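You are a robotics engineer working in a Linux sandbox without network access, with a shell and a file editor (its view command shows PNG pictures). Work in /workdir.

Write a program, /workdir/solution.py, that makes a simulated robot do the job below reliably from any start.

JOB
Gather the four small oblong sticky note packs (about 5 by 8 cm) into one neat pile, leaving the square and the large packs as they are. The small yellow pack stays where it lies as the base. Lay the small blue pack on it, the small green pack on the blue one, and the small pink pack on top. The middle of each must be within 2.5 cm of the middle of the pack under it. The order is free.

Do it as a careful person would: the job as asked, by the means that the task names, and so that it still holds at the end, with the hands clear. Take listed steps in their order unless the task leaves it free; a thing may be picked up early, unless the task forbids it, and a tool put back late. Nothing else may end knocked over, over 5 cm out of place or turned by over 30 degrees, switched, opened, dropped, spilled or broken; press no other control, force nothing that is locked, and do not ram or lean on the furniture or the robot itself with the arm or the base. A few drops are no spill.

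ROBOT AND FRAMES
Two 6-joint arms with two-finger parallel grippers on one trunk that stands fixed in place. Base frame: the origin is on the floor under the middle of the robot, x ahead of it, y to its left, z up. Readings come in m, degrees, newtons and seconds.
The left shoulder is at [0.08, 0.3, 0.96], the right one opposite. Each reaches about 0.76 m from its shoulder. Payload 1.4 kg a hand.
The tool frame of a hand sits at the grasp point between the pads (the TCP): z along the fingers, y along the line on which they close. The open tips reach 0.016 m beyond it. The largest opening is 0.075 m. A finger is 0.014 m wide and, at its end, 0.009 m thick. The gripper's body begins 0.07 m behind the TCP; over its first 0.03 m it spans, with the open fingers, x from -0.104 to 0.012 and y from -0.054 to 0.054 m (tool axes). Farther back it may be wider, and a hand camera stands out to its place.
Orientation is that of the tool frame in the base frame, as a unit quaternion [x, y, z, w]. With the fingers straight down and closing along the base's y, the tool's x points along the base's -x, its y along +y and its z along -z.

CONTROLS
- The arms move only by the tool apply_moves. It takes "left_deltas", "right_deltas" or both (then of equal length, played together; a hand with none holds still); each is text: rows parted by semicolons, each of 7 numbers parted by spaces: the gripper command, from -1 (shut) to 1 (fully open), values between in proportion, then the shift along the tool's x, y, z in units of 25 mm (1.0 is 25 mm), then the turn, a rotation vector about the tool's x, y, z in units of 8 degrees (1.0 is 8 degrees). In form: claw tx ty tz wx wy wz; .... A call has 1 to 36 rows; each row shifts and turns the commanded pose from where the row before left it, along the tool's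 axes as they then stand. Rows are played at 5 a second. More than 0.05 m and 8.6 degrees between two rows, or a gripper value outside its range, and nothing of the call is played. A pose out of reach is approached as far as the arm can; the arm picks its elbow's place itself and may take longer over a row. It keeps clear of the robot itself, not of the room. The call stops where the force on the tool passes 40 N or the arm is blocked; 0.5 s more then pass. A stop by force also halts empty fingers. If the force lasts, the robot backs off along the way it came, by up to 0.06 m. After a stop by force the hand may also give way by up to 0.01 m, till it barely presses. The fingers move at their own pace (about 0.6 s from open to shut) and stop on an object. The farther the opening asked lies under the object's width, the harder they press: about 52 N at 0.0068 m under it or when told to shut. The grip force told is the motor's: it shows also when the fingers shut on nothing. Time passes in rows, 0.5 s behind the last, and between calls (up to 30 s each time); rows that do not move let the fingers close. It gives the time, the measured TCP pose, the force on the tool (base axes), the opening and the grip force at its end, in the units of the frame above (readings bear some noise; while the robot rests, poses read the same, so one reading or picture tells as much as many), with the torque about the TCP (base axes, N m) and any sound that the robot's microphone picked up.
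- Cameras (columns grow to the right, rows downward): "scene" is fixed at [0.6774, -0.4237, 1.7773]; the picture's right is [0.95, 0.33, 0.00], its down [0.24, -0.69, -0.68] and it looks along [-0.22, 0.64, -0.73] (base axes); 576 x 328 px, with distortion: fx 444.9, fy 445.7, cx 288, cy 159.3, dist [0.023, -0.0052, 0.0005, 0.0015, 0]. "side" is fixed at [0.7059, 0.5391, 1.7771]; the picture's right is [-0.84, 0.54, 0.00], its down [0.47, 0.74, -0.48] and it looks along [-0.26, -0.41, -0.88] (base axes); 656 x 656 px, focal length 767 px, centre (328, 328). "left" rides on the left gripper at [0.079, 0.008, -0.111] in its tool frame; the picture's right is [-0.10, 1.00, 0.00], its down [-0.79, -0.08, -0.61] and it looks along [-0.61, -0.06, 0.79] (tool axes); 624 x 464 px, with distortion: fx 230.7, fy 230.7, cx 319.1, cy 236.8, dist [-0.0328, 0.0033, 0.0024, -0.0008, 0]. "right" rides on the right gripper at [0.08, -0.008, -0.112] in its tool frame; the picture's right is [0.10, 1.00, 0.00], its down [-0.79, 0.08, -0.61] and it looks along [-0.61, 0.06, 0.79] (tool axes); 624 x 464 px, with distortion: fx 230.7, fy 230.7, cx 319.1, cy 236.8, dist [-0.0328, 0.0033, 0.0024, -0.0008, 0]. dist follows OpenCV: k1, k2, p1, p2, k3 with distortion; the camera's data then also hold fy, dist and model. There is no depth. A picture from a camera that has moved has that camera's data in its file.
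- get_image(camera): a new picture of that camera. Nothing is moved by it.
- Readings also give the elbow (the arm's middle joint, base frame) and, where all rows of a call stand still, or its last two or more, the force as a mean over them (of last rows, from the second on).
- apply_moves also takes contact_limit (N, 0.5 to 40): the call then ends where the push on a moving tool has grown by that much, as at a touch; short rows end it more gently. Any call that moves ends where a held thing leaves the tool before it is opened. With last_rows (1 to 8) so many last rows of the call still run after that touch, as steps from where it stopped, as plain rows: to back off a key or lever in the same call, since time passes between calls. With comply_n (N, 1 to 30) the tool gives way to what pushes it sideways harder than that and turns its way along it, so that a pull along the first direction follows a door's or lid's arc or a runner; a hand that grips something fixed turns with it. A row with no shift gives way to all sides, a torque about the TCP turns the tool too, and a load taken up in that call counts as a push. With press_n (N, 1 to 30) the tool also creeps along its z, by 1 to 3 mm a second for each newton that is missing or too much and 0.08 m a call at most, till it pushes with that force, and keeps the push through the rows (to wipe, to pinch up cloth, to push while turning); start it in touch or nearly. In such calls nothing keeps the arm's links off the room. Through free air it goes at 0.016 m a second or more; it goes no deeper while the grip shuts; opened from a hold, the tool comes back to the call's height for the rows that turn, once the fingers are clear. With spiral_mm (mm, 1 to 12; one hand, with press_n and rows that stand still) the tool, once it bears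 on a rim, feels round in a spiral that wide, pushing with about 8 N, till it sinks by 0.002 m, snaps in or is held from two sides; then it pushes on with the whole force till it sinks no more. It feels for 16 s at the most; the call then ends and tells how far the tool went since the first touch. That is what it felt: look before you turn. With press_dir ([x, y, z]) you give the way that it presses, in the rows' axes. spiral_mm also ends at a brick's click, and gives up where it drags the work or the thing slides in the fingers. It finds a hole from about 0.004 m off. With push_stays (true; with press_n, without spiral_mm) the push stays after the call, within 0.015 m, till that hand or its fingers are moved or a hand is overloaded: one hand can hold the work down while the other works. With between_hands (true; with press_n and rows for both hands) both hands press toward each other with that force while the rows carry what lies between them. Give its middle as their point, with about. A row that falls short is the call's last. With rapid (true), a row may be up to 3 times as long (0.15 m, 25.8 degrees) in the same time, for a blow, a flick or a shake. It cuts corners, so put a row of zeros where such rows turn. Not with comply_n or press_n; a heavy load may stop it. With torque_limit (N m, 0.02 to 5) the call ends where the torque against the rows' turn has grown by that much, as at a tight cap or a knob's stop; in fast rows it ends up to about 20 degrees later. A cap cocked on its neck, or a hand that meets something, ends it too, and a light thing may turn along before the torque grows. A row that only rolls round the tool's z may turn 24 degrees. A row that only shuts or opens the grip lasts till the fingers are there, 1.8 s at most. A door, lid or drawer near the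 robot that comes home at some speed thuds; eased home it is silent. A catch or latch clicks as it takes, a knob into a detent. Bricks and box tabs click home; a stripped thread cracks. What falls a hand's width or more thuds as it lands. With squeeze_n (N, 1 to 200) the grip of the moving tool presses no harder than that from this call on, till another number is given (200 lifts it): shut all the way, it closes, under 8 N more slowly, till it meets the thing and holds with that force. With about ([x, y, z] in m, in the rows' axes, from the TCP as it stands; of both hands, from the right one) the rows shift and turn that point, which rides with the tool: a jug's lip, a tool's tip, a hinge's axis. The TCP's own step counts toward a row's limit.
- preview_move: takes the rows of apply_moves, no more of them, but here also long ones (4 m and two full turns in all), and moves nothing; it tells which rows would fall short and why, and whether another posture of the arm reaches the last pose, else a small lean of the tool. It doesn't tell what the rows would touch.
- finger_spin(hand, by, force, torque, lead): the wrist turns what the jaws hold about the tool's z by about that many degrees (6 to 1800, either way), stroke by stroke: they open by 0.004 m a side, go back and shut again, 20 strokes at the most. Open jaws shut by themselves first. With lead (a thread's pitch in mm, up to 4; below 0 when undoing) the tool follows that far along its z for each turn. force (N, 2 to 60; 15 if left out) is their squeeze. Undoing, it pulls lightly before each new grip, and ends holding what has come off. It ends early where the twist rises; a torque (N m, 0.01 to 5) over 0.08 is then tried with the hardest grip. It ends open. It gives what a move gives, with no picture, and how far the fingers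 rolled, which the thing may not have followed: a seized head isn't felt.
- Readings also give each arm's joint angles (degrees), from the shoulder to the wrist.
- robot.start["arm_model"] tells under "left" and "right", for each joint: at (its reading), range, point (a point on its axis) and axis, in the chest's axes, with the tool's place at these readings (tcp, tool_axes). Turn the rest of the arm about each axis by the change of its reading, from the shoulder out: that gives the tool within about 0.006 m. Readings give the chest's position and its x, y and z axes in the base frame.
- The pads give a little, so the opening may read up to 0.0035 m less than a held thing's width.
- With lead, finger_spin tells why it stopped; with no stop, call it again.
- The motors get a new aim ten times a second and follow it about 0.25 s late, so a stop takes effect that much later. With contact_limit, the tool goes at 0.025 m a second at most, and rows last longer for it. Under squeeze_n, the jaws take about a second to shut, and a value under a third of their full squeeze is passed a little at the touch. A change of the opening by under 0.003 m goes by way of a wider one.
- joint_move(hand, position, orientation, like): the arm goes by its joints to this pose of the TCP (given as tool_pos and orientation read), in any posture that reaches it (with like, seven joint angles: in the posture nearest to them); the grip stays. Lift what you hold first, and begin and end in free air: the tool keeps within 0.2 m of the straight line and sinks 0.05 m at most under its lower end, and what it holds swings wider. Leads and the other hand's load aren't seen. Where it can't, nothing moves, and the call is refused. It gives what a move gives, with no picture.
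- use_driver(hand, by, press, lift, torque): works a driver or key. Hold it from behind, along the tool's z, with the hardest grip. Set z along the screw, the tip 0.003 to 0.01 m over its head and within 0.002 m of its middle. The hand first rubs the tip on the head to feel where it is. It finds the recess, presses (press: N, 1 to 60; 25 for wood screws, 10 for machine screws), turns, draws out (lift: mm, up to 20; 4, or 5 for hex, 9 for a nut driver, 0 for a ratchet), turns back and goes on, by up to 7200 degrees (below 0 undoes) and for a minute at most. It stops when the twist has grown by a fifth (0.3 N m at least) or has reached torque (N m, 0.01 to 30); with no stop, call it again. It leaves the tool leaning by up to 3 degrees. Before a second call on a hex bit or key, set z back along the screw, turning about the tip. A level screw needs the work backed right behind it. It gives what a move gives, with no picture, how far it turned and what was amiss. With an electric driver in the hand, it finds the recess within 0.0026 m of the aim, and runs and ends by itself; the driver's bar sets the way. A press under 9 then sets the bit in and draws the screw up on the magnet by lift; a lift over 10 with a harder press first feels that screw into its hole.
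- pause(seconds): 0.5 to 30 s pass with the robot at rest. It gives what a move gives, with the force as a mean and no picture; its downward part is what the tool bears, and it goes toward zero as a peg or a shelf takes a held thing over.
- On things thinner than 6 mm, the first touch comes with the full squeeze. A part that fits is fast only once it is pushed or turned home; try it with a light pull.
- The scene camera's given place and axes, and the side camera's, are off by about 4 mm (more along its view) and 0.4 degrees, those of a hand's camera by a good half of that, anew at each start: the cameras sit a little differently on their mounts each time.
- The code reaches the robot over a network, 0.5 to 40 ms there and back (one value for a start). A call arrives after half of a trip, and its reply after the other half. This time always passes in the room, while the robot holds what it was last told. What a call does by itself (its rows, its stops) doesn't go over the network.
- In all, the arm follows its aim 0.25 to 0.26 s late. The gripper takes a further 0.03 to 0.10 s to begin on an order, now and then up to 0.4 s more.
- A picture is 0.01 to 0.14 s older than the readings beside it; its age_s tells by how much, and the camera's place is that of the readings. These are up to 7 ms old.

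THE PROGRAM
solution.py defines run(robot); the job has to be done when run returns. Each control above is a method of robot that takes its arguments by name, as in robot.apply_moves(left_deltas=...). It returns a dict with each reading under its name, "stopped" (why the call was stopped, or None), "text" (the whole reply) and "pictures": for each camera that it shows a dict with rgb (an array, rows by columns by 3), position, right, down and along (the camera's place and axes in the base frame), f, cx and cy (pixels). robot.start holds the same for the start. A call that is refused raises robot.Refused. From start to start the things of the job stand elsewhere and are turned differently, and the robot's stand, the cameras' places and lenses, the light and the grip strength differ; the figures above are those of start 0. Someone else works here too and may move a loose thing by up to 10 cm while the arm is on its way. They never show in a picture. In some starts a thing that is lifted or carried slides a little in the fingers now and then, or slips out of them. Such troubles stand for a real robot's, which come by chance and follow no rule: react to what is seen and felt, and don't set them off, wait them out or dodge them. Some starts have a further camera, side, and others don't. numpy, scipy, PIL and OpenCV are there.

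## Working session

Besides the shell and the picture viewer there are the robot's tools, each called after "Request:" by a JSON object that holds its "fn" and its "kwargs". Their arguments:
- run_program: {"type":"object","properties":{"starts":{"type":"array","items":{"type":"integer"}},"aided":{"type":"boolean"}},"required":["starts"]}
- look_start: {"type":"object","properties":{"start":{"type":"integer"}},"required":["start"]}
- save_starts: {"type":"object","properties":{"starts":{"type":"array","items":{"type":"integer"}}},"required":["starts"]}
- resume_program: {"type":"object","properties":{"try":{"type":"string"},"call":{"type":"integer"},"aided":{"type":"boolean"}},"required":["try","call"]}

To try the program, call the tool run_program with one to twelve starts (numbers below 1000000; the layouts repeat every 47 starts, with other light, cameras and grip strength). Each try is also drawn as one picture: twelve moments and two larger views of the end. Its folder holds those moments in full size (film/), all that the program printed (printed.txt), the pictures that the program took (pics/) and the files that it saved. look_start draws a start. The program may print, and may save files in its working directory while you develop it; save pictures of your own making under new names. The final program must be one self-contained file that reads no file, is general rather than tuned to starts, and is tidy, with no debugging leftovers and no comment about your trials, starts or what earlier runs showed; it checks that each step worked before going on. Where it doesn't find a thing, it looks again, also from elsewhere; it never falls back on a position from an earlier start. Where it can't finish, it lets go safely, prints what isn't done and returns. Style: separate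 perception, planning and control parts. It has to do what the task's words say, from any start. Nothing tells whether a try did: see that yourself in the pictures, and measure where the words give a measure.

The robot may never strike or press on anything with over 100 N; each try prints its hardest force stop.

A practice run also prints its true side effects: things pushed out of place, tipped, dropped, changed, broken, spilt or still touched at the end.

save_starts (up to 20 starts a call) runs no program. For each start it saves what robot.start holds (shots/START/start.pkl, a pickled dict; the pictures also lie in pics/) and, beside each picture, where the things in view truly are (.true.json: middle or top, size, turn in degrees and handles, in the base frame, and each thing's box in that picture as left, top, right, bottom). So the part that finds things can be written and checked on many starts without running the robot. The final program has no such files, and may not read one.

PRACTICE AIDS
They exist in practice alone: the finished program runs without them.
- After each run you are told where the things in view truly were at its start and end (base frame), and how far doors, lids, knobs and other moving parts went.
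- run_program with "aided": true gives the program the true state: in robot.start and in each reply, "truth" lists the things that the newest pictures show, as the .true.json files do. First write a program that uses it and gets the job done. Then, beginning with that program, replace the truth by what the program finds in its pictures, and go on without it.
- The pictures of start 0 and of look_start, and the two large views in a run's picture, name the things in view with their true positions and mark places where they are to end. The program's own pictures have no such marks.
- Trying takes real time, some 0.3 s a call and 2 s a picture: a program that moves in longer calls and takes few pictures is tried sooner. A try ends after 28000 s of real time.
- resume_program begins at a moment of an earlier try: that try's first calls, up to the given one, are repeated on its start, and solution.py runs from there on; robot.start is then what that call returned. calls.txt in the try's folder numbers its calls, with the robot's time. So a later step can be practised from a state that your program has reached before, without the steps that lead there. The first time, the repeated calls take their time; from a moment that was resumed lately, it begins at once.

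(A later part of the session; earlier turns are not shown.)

View /workdir/runs/040_start413/film.png

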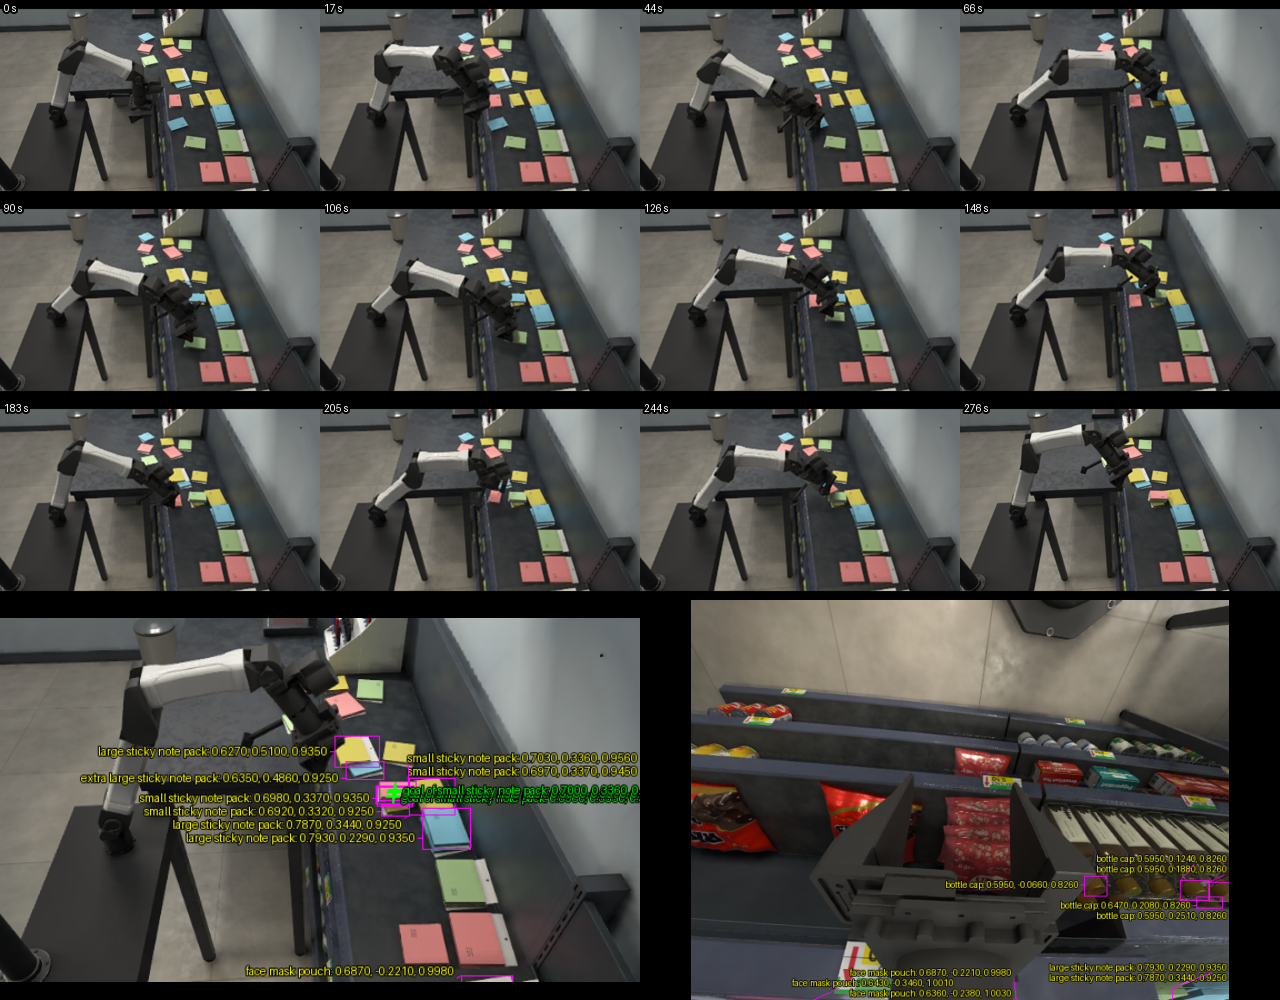

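View /workdir/runs/040_start421/film.png

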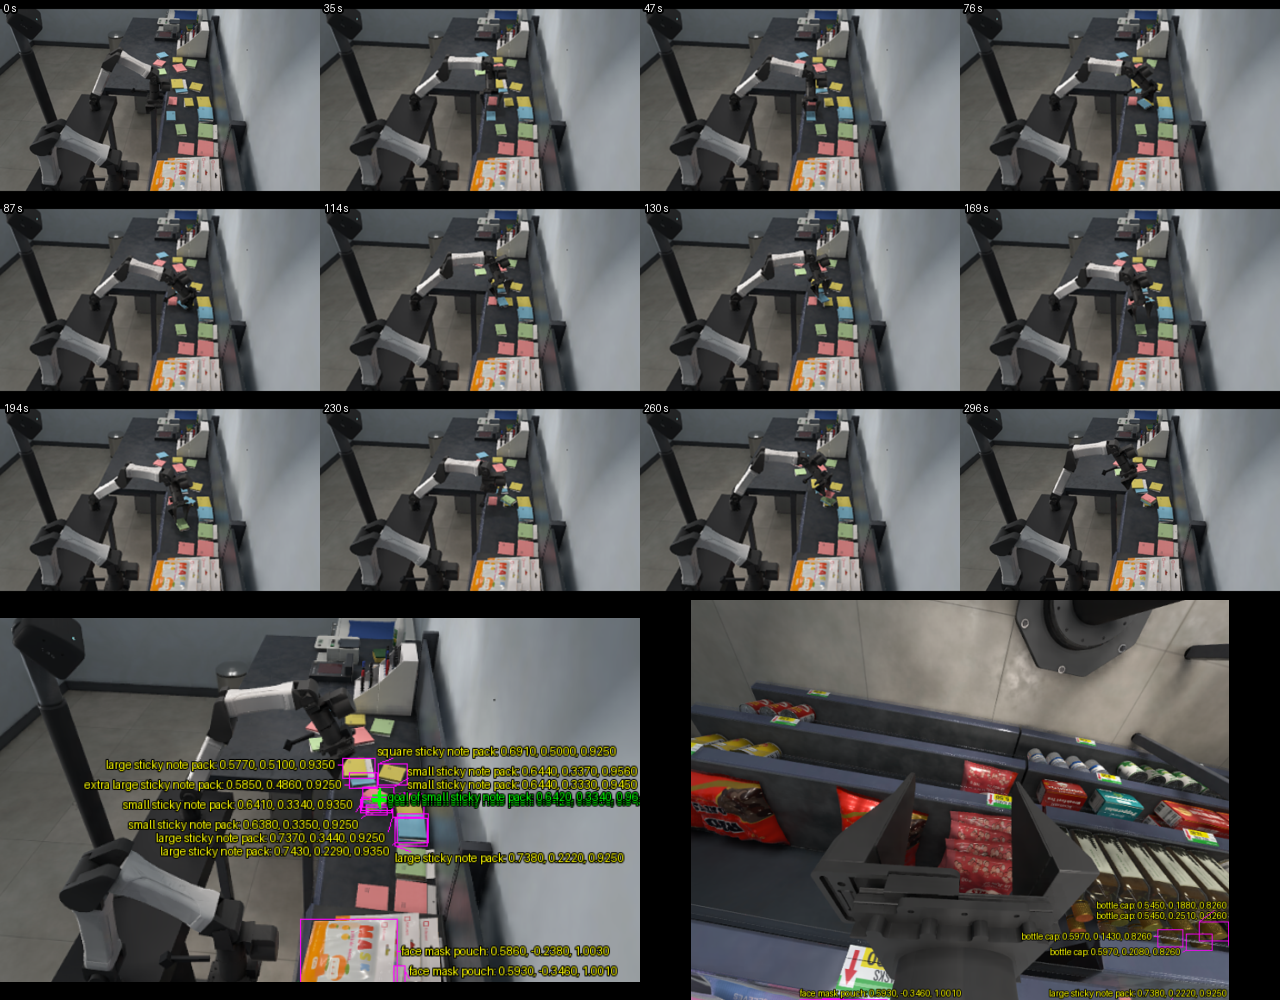

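```bash
cd /workdir && ls runs/040_start413/pics | head -8; ls runs/040_start413/pics | wc -l; cat runs/040_start413/pics/$(ls runs/040_start413/pics | grep json | sed -n 8p); echo; cat runs/040_start*/printed.txt | sort | uniq -c; cat src/h_job.py
```

```text
000_left.json
000_left.png
000_right.json
000_right.png
000_scene.json
000_scene.png
000_side.json
000_side.png
52
{"position": [0.4437, 0.1586, 1.0117], "right": [-0.2453, 0.9685, 0.0439], "down": [0.1191, -0.0148, 0.9928], "along": [0.9621, 0.2487, -0.1117], "f": 230.7, "cx": 319.1, "cy": 236.8, "fy": 230.7, "dist": [-0.0328, 0.0033, 0.0024, -0.0008, 0], "model": "radial", "age_s": 0.05}
     12 The four small packs are piled: yellow, blue, green, pink.

# ---------------------------------------------------------------------------
# Control: the job
# ---------------------------------------------------------------------------

NEAT = 0.015         # a pack farther than this from the middle of the one under it is laid anew
ENOUGH = 0.021       # what will do once that has been tried, or the next pack lies on it
ROUNDS = 60          # steps before the job is given up
CAUTION = (0, 1, 2, 0, -1, -2)       # after each miss, a grasp is planned with other margins
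DROP = 0.003         # a pack is let go this far above its place


class Job:
    """Looks, does the next thing that the pile needs, and looks again."""

    def __init__(self, robot):
        self.robot = robot
        self.arm = self.eyes = None
        self.random = np.random.default_rng(0)
        self.misses = dict.fromkeys(COLOURS, 0)
        self.layings = dict.fromkeys(COLOURS, 0)

    @property
    def shelf(self):
        return self.eyes.shelf

    def work(self):
        """Returns once a last look has shown the whole pile as it should be."""
        self.survey()
        for _ in range(ROUNDS):
            if self.eyes.lost:
                self.seek()
            elif self.undone():
                self.add(self.undone()[0])
            else:
                self.inspect(self.shelf.packs[BASE])
                if not self.undone() and LAYERS[-1] in self.eyes.seen:
                    return
        raise Unfinished("too many tries")

    def undone(self):
        """The layers, from the bottom up, that aren't known to lie as they should."""
        packs = self.shelf.packs if self.eyes and self.shelf else {}
        for index, (lower, upper) in enumerate(zip(COLOURS, LAYERS)):
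            if lower not in packs or upper not in packs:
                return LAYERS[index:]
            apart = packs[upper].foot - packs[lower].foot
            settled = self.layings[upper] >= 3 or lying_on(packs[upper], packs.values())
            if (np.hypot(*apart[:2]) > (ENOUGH if settled else NEAT)
                    or abs(apart[2] - THICK) > THICK / 2 or packs[upper].lean > 0.1):
                return LAYERS[index:]
        return ()

    def add(self, colour):
        """One step toward laying a pack on the pile; what lies in the way goes first."""
        under = COLOURS[COLOURS.index(colour) - 1]
        packs = self.shelf.packs
        later = [packs[name] for name in COLOURS[COLOURS.index(colour) + 1:]]
        in_the_way = lying_on(packs[colour], later) + lying_on(packs[under], later)
        if in_the_way:
            box = max(in_the_way, key=lambda box: box.top)
            goal = self.beside(box)
        else:
            box, goal = packs[colour], self.on_top_of(under)
        misses = self.misses[box.colour]
        if misses >= 2 * len(CAUTION):
            raise Unfinished(f"the small {box.colour} pack can't be grasped")
        grasp = plan_grasp(self.arm, self.shelf, box, *goal(), CAUTION[misses % len(CAUTION)])
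        if grasp is None:
            self.push(box)
        elif self.pick(box, *grasp):
            self.place(goal)

    def on_top_of(self, colour):
        """A goal: it tells, from the map as it then is, the place and yaw for a pack."""
        def goal():
            under = self.shelf.packs[colour]
            inward = np.clip((self.shelf.packs[BASE].foot - under.foot) / 2, -0.005, 0.005)
            return under.foot + [*inward[:2], THICK], under.yaw
        return goal

    def beside(self, box):
        """A goal on the bare shelf, for a pack that is in the way."""
        spot = free_spot(self.arm, self.shelf, box)
        return lambda: (spot, self.arm.reach.bearing(spot))

    # Looking around

    def survey(self):
        """Find the packs roughly, choose the arm, and map the shelf with its hand's camera."""
        arms = [Arm(self.robot, side) for side in ("left", "right")]
        level = arms[0].reach.origin[2]
        for views in self.glimpses(arms, level):
            height = shelf_height(views, level)
            packs, large = sort_out(views, height) if height else ({}, [])
            if len(packs) < 2:
                continue
            places = np.array([box.foot for box in packs.values()])
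            self.arm = min(arms, key=lambda arm: arm.reach.distance(places).max())
            self.eyes = Eyes(self.robot, self.arm)
            self.arm.rise(min(height + 0.04, level + 0.025))
            for spread in (1, 2):
                shots = []
                for stance in lookouts(self.arm, places, height + 0.11, spread):
                    self.arm.move(stance)
                    shots.append((self.eyes.hand_view(), self.arm.pose, self.arm.gap))
                self.eyes.chart(shots, height, list(packs.values()) + large)
                if self.shelf and len(self.shelf.packs) == len(COLOURS):
                    return
        raise Unfinished("not all four small packs were found")

    def glimpses(self, arms, level):
        """Ever new views to search: from the fixed cameras, then from each raised hand."""
        pictures = self.robot.start["pictures"]
        fixed = [name for name in ("scene", "side") if name in pictures]
        yield [View(pictures[name]) for name in fixed]
        yield [View(self.robot.get_image(camera=name)["pictures"][name]) for name in fixed]
        for arm in arms:
            arm.rise(level + 0.025)
            inward = -np.sign(arm.reach.origin[1]) * np.radians(12)
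            arm.move(Stance(arm.reach.place(inward, 0.38, level + 0.12), inward, np.radians(29)))
            yield [Eyes(self.robot, arm).hand_view()]

    def lookouts(self, spread=1):
        places = [box.foot for box in self.shelf.besides(None) + list(self.eyes.lost.values())]
        return lookouts(self.arm, np.array(places), self.shelf.height + 0.12, spread)

    def close_view(self, box):
        """A stance from which the hand's camera sees one pack from near by."""
        bearing = self.arm.reach.bearing(box.foot)
        stance = Stance(box.foot - 0.045 * direction(bearing), bearing, np.radians(35))
        return stance.at_height(self.safe_height() + 0.02)

    def look_out(self, stance):
        """Go up to a stance with a view: with open fingers, or with their load over the shelf."""
        self.arm.rise(self.safe_height())
        if self.eyes.holding():
            stance = over_shelf(self.arm, self.shelf, stance)
        else:
            self.arm.opening = OPEN
        self.arm.move(self.arm.within_reach(stance, 0.012))

    def seek(self):
        """Look for lost packs from one place after another."""
        near = [self.close_view(box) for box in self.eyes.lost.values()]
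        for stance in self.lookouts() + near + self.lookouts(2):
            self.look_out(stance)
            self.eyes.look()
            if not self.eyes.lost:
                return
        raise Unfinished("can't find the small pack of colour " + ", ".join(self.eyes.lost))

    def inspect(self, box, moved=None):
        """Stand back from a pack and look at it."""
        self.look_out(self.close_view(box))
        self.eyes.look(moved)

    # Moving about

    def safe_height(self):
        """A height of the fingertips at which they, and what they hold, pass over everything."""
        top = max([self.shelf.height + 2 * THICK] + [box.top for box in self.shelf.besides(None)])
        if self.eyes.held is not None:
            top += max(self.arm.stance.tip[2] - self.eyes.carried.points(CORNERS)[:, 2].min(), 0)
        return top + 0.024

    def travel(self, stance):
        """Go to above a stance, unless the load slips out while it is lifted."""
        loaded = self.eyes.holding()
        self.arm.rise(self.safe_height())
        if self.eyes.holding() == loaded:
            self.arm.move(stance.at_height(self.safe_height()))

    def approach(self, box, stance, opening):
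        """Come to above a stance at a pack. Returns it as corrected, or None if it's off."""
        arm, eyes = self.arm, self.eyes
        arm.rise(self.safe_height())
        arm.opening = opening
        self.travel(stance)
        planned = copy.copy(box)
        for attempt in range(3):
            eyes.look()
            if box.colour not in eyes.seen:
                eyes.lose(box.colour)
            if eyes.lost or not alike(planned, self.shelf.packs[box.colour], 0.012):
                return None
            corrected = stance.following(planned, self.shelf.packs[box.colour])
            hover = arm.within_reach(corrected.at_height(box.top + 0.018))
            if attempt and np.hypot(*(arm.stance.tip - hover.tip)[:2]) < 0.007:
                break
            arm.move(hover, step=0.01)
        return corrected

    # Handling packs

    def push(self, box):
        """Nudge a pack along the shelf, with shut fingers, to where it can be grasped."""
        plan = plan_push(self.arm, self.shelf, box, self.random)
        if plan is None:
            self.misses[box.colour] += 1
            return self.inspect(box, box.colour)
        start, end, after = plan
        planned = copy.copy(box)
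        start = self.approach(box, start, 0.0)
        if start is None:
            return
        if self.arm.lower(start) < 0.004:
            self.arm.sweep(start, end.following(planned, self.shelf.packs[box.colour]))
            self.shelf.packs[box.colour] = after
        self.arm.rise(self.safe_height())
        self.eyes.look(box.colour)

    def pick(self, box, stance, opening):
        """Take a pack between the fingers; returns whether they hold it."""
        stance = self.approach(box, stance, opening)
        if stance is None:
            return False
        if self.arm.lower(stance) < 0.004:
            self.arm.grip()
            if abs(self.arm.gap - WRAPPED[1]) < 0.007:
                self.eyes.held = held_as(self.shelf.packs.pop(box.colour), self.arm.stance)
                return True
            self.arm.set_opening(opening)
        self.misses[box.colour] += 1
        self.inspect(box, box.colour)
        return False

    def place(self, goal):
        """Carry the held pack to a goal and lay it down there."""
        arm, eyes, colour = self.arm, self.eyes, self.eyes.held.colour
        heading = None
        for attempt in range(6):
            if eyes.lost:
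                self.seek()
            if not eyes.holding():
                return
            foot, yaw = goal()
            stance, _ = plan_place(arm, eyes.held, foot, yaw if heading is None else heading)
            hover = arm.within_reach(stance.at_height(self.safe_height()))
            off = np.hypot(*(arm.stance.tip - hover.tip)[:2])
            if heading is not None and off < 0.012 + 0.002 * attempt:
                break
            heading = stance.heading
            self.travel(stance)
            if not eyes.holding():
                return self.inspect(eyes.lost[colour])
            eyes.look()
        else:
            raise Unfinished(f"the small {colour} pack can't be brought to its place")
        arm.lower(stance.raised(DROP))
        if not eyes.holding():
            return self.inspect(eyes.lost[colour])
        self.inspect(self.let_go(foot[2]), colour)
        self.layings[colour] += 1

    def let_go(self, height):
        """Open the fingers; returns the pack as it should now lie."""
        laid = self.eyes.carried.flat_at(height)
        self.arm.set_opening(OPEN)
        self.shelf.packs[laid.colour], self.eyes.held = laid, None
        return laid

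    def leave(self):
        """Set down whatever is held, and take the hand away from the packs."""
        if self.eyes is None or self.shelf is None:
            return
        if self.eyes.holding():
            spot, yaw = self.beside(self.eyes.carried)()
            stance, _ = plan_place(self.arm, self.eyes.held, spot, yaw)
            self.travel(stance)
            self.arm.lower(stance)
            self.let_go(spot[2])
        self.look_out(self.lookouts()[0])


def run(robot):
    job = Job(robot)
    try:
        job.work()
        print("The four small packs are piled: yellow, blue, green, pink.")
    except Exception as trouble:     # whatever it is, the hand must still let go and draw back
        print(f"Not finished ({trouble}). Not on the pile: {', '.join(job.undone()) or 'none'}.")
    job.leave()
```

```bash
cd /workdir && ls src; cat src/g_*.py
```

```text
a_head.py
b_vision.py
c_scene.py
d_eyes.py
e_kin.py
f_plan.py
g_arm.py
h_job.py

# ---------------------------------------------------------------------------
# Control: moving one arm
# ---------------------------------------------------------------------------

SAG = 0.005          # the soft arm hangs about this far under its command
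FRICTION = 0.019     # and stays no higher than this over that place unless it bears on something
STRETCHING = 0.07    # the most by which the elbow's stretch changes in a row


class Arm:
    """One arm, commanded in the frame of the map.

    `offset` and `twist` say how far the hand truly is from its reading, as last seen.
    """

    def __init__(self, robot, side):
        self.robot, self.side = robot, side
        self.reach = Reach(robot.start, side)
        self.reading = robot.start
        self.offset, self.twist = np.zeros(3), np.eye(3)
        self.opening, self.lag_in_touch = OPEN, FRICTION
        self._take_up()

    @property
    def read_pose(self):
        return Pose(self.reading[self.side + "_tool_pos"],
                    Rotation.from_quat(self.reading[self.side + "_orientation"]).as_matrix())

    @property
    def pose(self):
        return self._true(self.read_pose)

    @property
    def stance(self):
        return Stance.of(self.pose)

    @property
    def gap(self):
        return self.reading[self.side + "_finger_gap"]

    @property
    def lag(self):
        """How far the tool stays above its aim."""
        return self.read_pose.place[2] - self.aim.place[2]

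    @property
    def bearing_on(self):
        return self.lag > self.lag_in_touch

    def _true(self, pose):
        return Pose(pose.place + self.offset, self.twist @ pose.axes)

    def _as_read(self, pose):
        return Pose(pose.place - self.offset, self.twist.T @ pose.axes)

    def seen_at(self, pose):
        self.offset = pose.place - self.read_pose.place
        self.twist = pose.axes @ self.read_pose.axes.T

    def slack(self, stance):
        """Room left to the arm's nearest limit, in metres; negative if there is none."""
        pose = stance.pose
        read = self._as_read(pose)
        untwisted = Pose(read.place, pose.axes)
        return np.min([*self.reach.room(read), *self.reach.room(untwisted)], axis=0)

    def within_reach(self, stance, spare=0.0):
        """The stance, drawn back toward the shoulder as far as the arm's length demands."""
        for _ in range(4):
            lack = np.maximum(spare - self.reach.room(self._as_read(stance.pose))[0], 0)
            stance = stance.shifted(-times(lack, direction(self.reach.bearing(stance.tip))))
        return stance

    def move(self, *stances, step=0.02, turn=0.1):
        """Go through the stances, `step` metres or `turn` radians a row at the most.

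        A hand strays from its reading while a nearly straight elbow swings, so rows are
        shorter there. Returns False if the arm was stopped.
        """
        rows, last = [], Stance.of(self._true(self.aim))
        for stance in stances:
            way = self.within_reach(last.toward(stance, np.linspace(0, 1, 400)))
            stretch = self.reach.stretch(self._as_read(way.pose))
            pace = np.maximum(np.linalg.norm(np.diff(way.tip, axis=0), axis=1) / step,
                              np.linalg.norm(np.diff(way.angles), axis=0) / turn)
            effort = np.cumsum(pace * np.maximum(stretch[1:] / 2, 1)
                               + np.abs(np.diff(stretch)) / STRETCHING + 1e-9)
            marks = np.linspace(0, effort[-1], int(effort[-1]) + 2)[1:]
            for index in np.searchsorted(effort, marks):
                rows += self._rows_to(self._as_read(way[index + 1].pose))
            last = stance
        return self._play(rows)

    def lower(self, stance):
        """Ease down to a stance; returns by how much the fingertips stay above it."""
        stance = self.within_reach(stance, 0.003)
        command = stance.raised(0.011)
        going = self.move(stance.raised(HOVER), command, step=0.008)
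        self.lag_in_touch = max(FRICTION, self.lag + 0.011)
        for _ in range(12):
            error = stance.tip - self.stance.tip
            if not going or self.bearing_on or error[2] > -0.001:
                break
            command = command.shifted([*error[:2] / 2, max(error[2] - 0.001, -0.005)])
            going = self.move(command)
        return self.stance.tip[2] - stance.tip[2]

    def sweep(self, start, end):
        """Go level from one stance to another, with the fingertips kept at its height."""
        height = Stance.of(self._true(self.aim)).tip[2]
        length = np.linalg.norm(end.tip - start.tip)
        for gone in [*np.arange(0.005, length - 0.003, 0.012), length]:
            if not self.move(start.toward(end, gone / length).at_height(height), step=0.005):
                break
            height += 0.003 if self.bearing_on else start.tip[2] - self.stance.tip[2]

    def rise(self, height):
        """Lift the fingertips straight up to at least nearly this height."""
        command = self.stance.at_height(height)
        for _ in range(4):
            if self.stance.tip[2] > height - 0.008:
                break
            if not self.move(command, step=0.01):
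                command = self.within_reach(command, 0.02)   # a straight arm misreads its force
            command = command.raised(0.006)

    def settle(self):
        """Wait until the soft joints have come to rest."""
        for _ in range(4):
            before = self.read_pose.place
            self.reading = self.robot.pause(seconds=0.6)
            if np.linalg.norm(self.read_pose.place - before) < 0.001:
                break

    def set_opening(self, opening):
        self.opening = opening
        self._play([np.zeros(6)])

    def grip(self):
        """Shut the jaws, softly at first, so that a pack that lies askew isn't flung round."""
        self.opening = 0.0
        for squeeze in (4, 200):
            self._play([np.zeros(6)], squeeze_n=squeeze)

    def _rows_to(self, pose):
        turn = Rotation.from_matrix(self.aim.axes.T @ pose.axes).as_rotvec()
        count = int(max(np.linalg.norm(turn) / 0.14,
                        np.linalg.norm(pose.place - self.aim.place) / 0.045)) + 1
        rows, axes = [], self.aim.axes
        for _ in range(count):
            rows.append(np.concatenate([(pose.place - self.aim.place) @ axes / 0.025,
                                        np.degrees(turn) / 8]) / count)
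            axes = axes @ rotation(turn / count)
        self.aim = pose
        return rows

    def _play(self, rows, **options):
        claw, short = 2 * self.opening / OPEN - 1, False
        for first in range(0, len(rows), 36):
            text = "; ".join(" ".join(f"{value:.5f}" for value in (claw, *row))
                             for row in rows[first:first + 36])
            self.reading = self.robot.apply_moves(**{self.side + "_deltas": text}, **options)
            short |= "out of reach" in self.reading["text"]
            if self.reading["stopped"]:
                break
        if short or self.reading["stopped"]:
            self._take_up()
        return not self.reading["stopped"]

    def _take_up(self):
        """Begin from the measured pose; `aim` is where the command should leave the tool."""
        self.aim = Pose(self.read_pose.place - SAG * UP, self.read_pose.axes)
```

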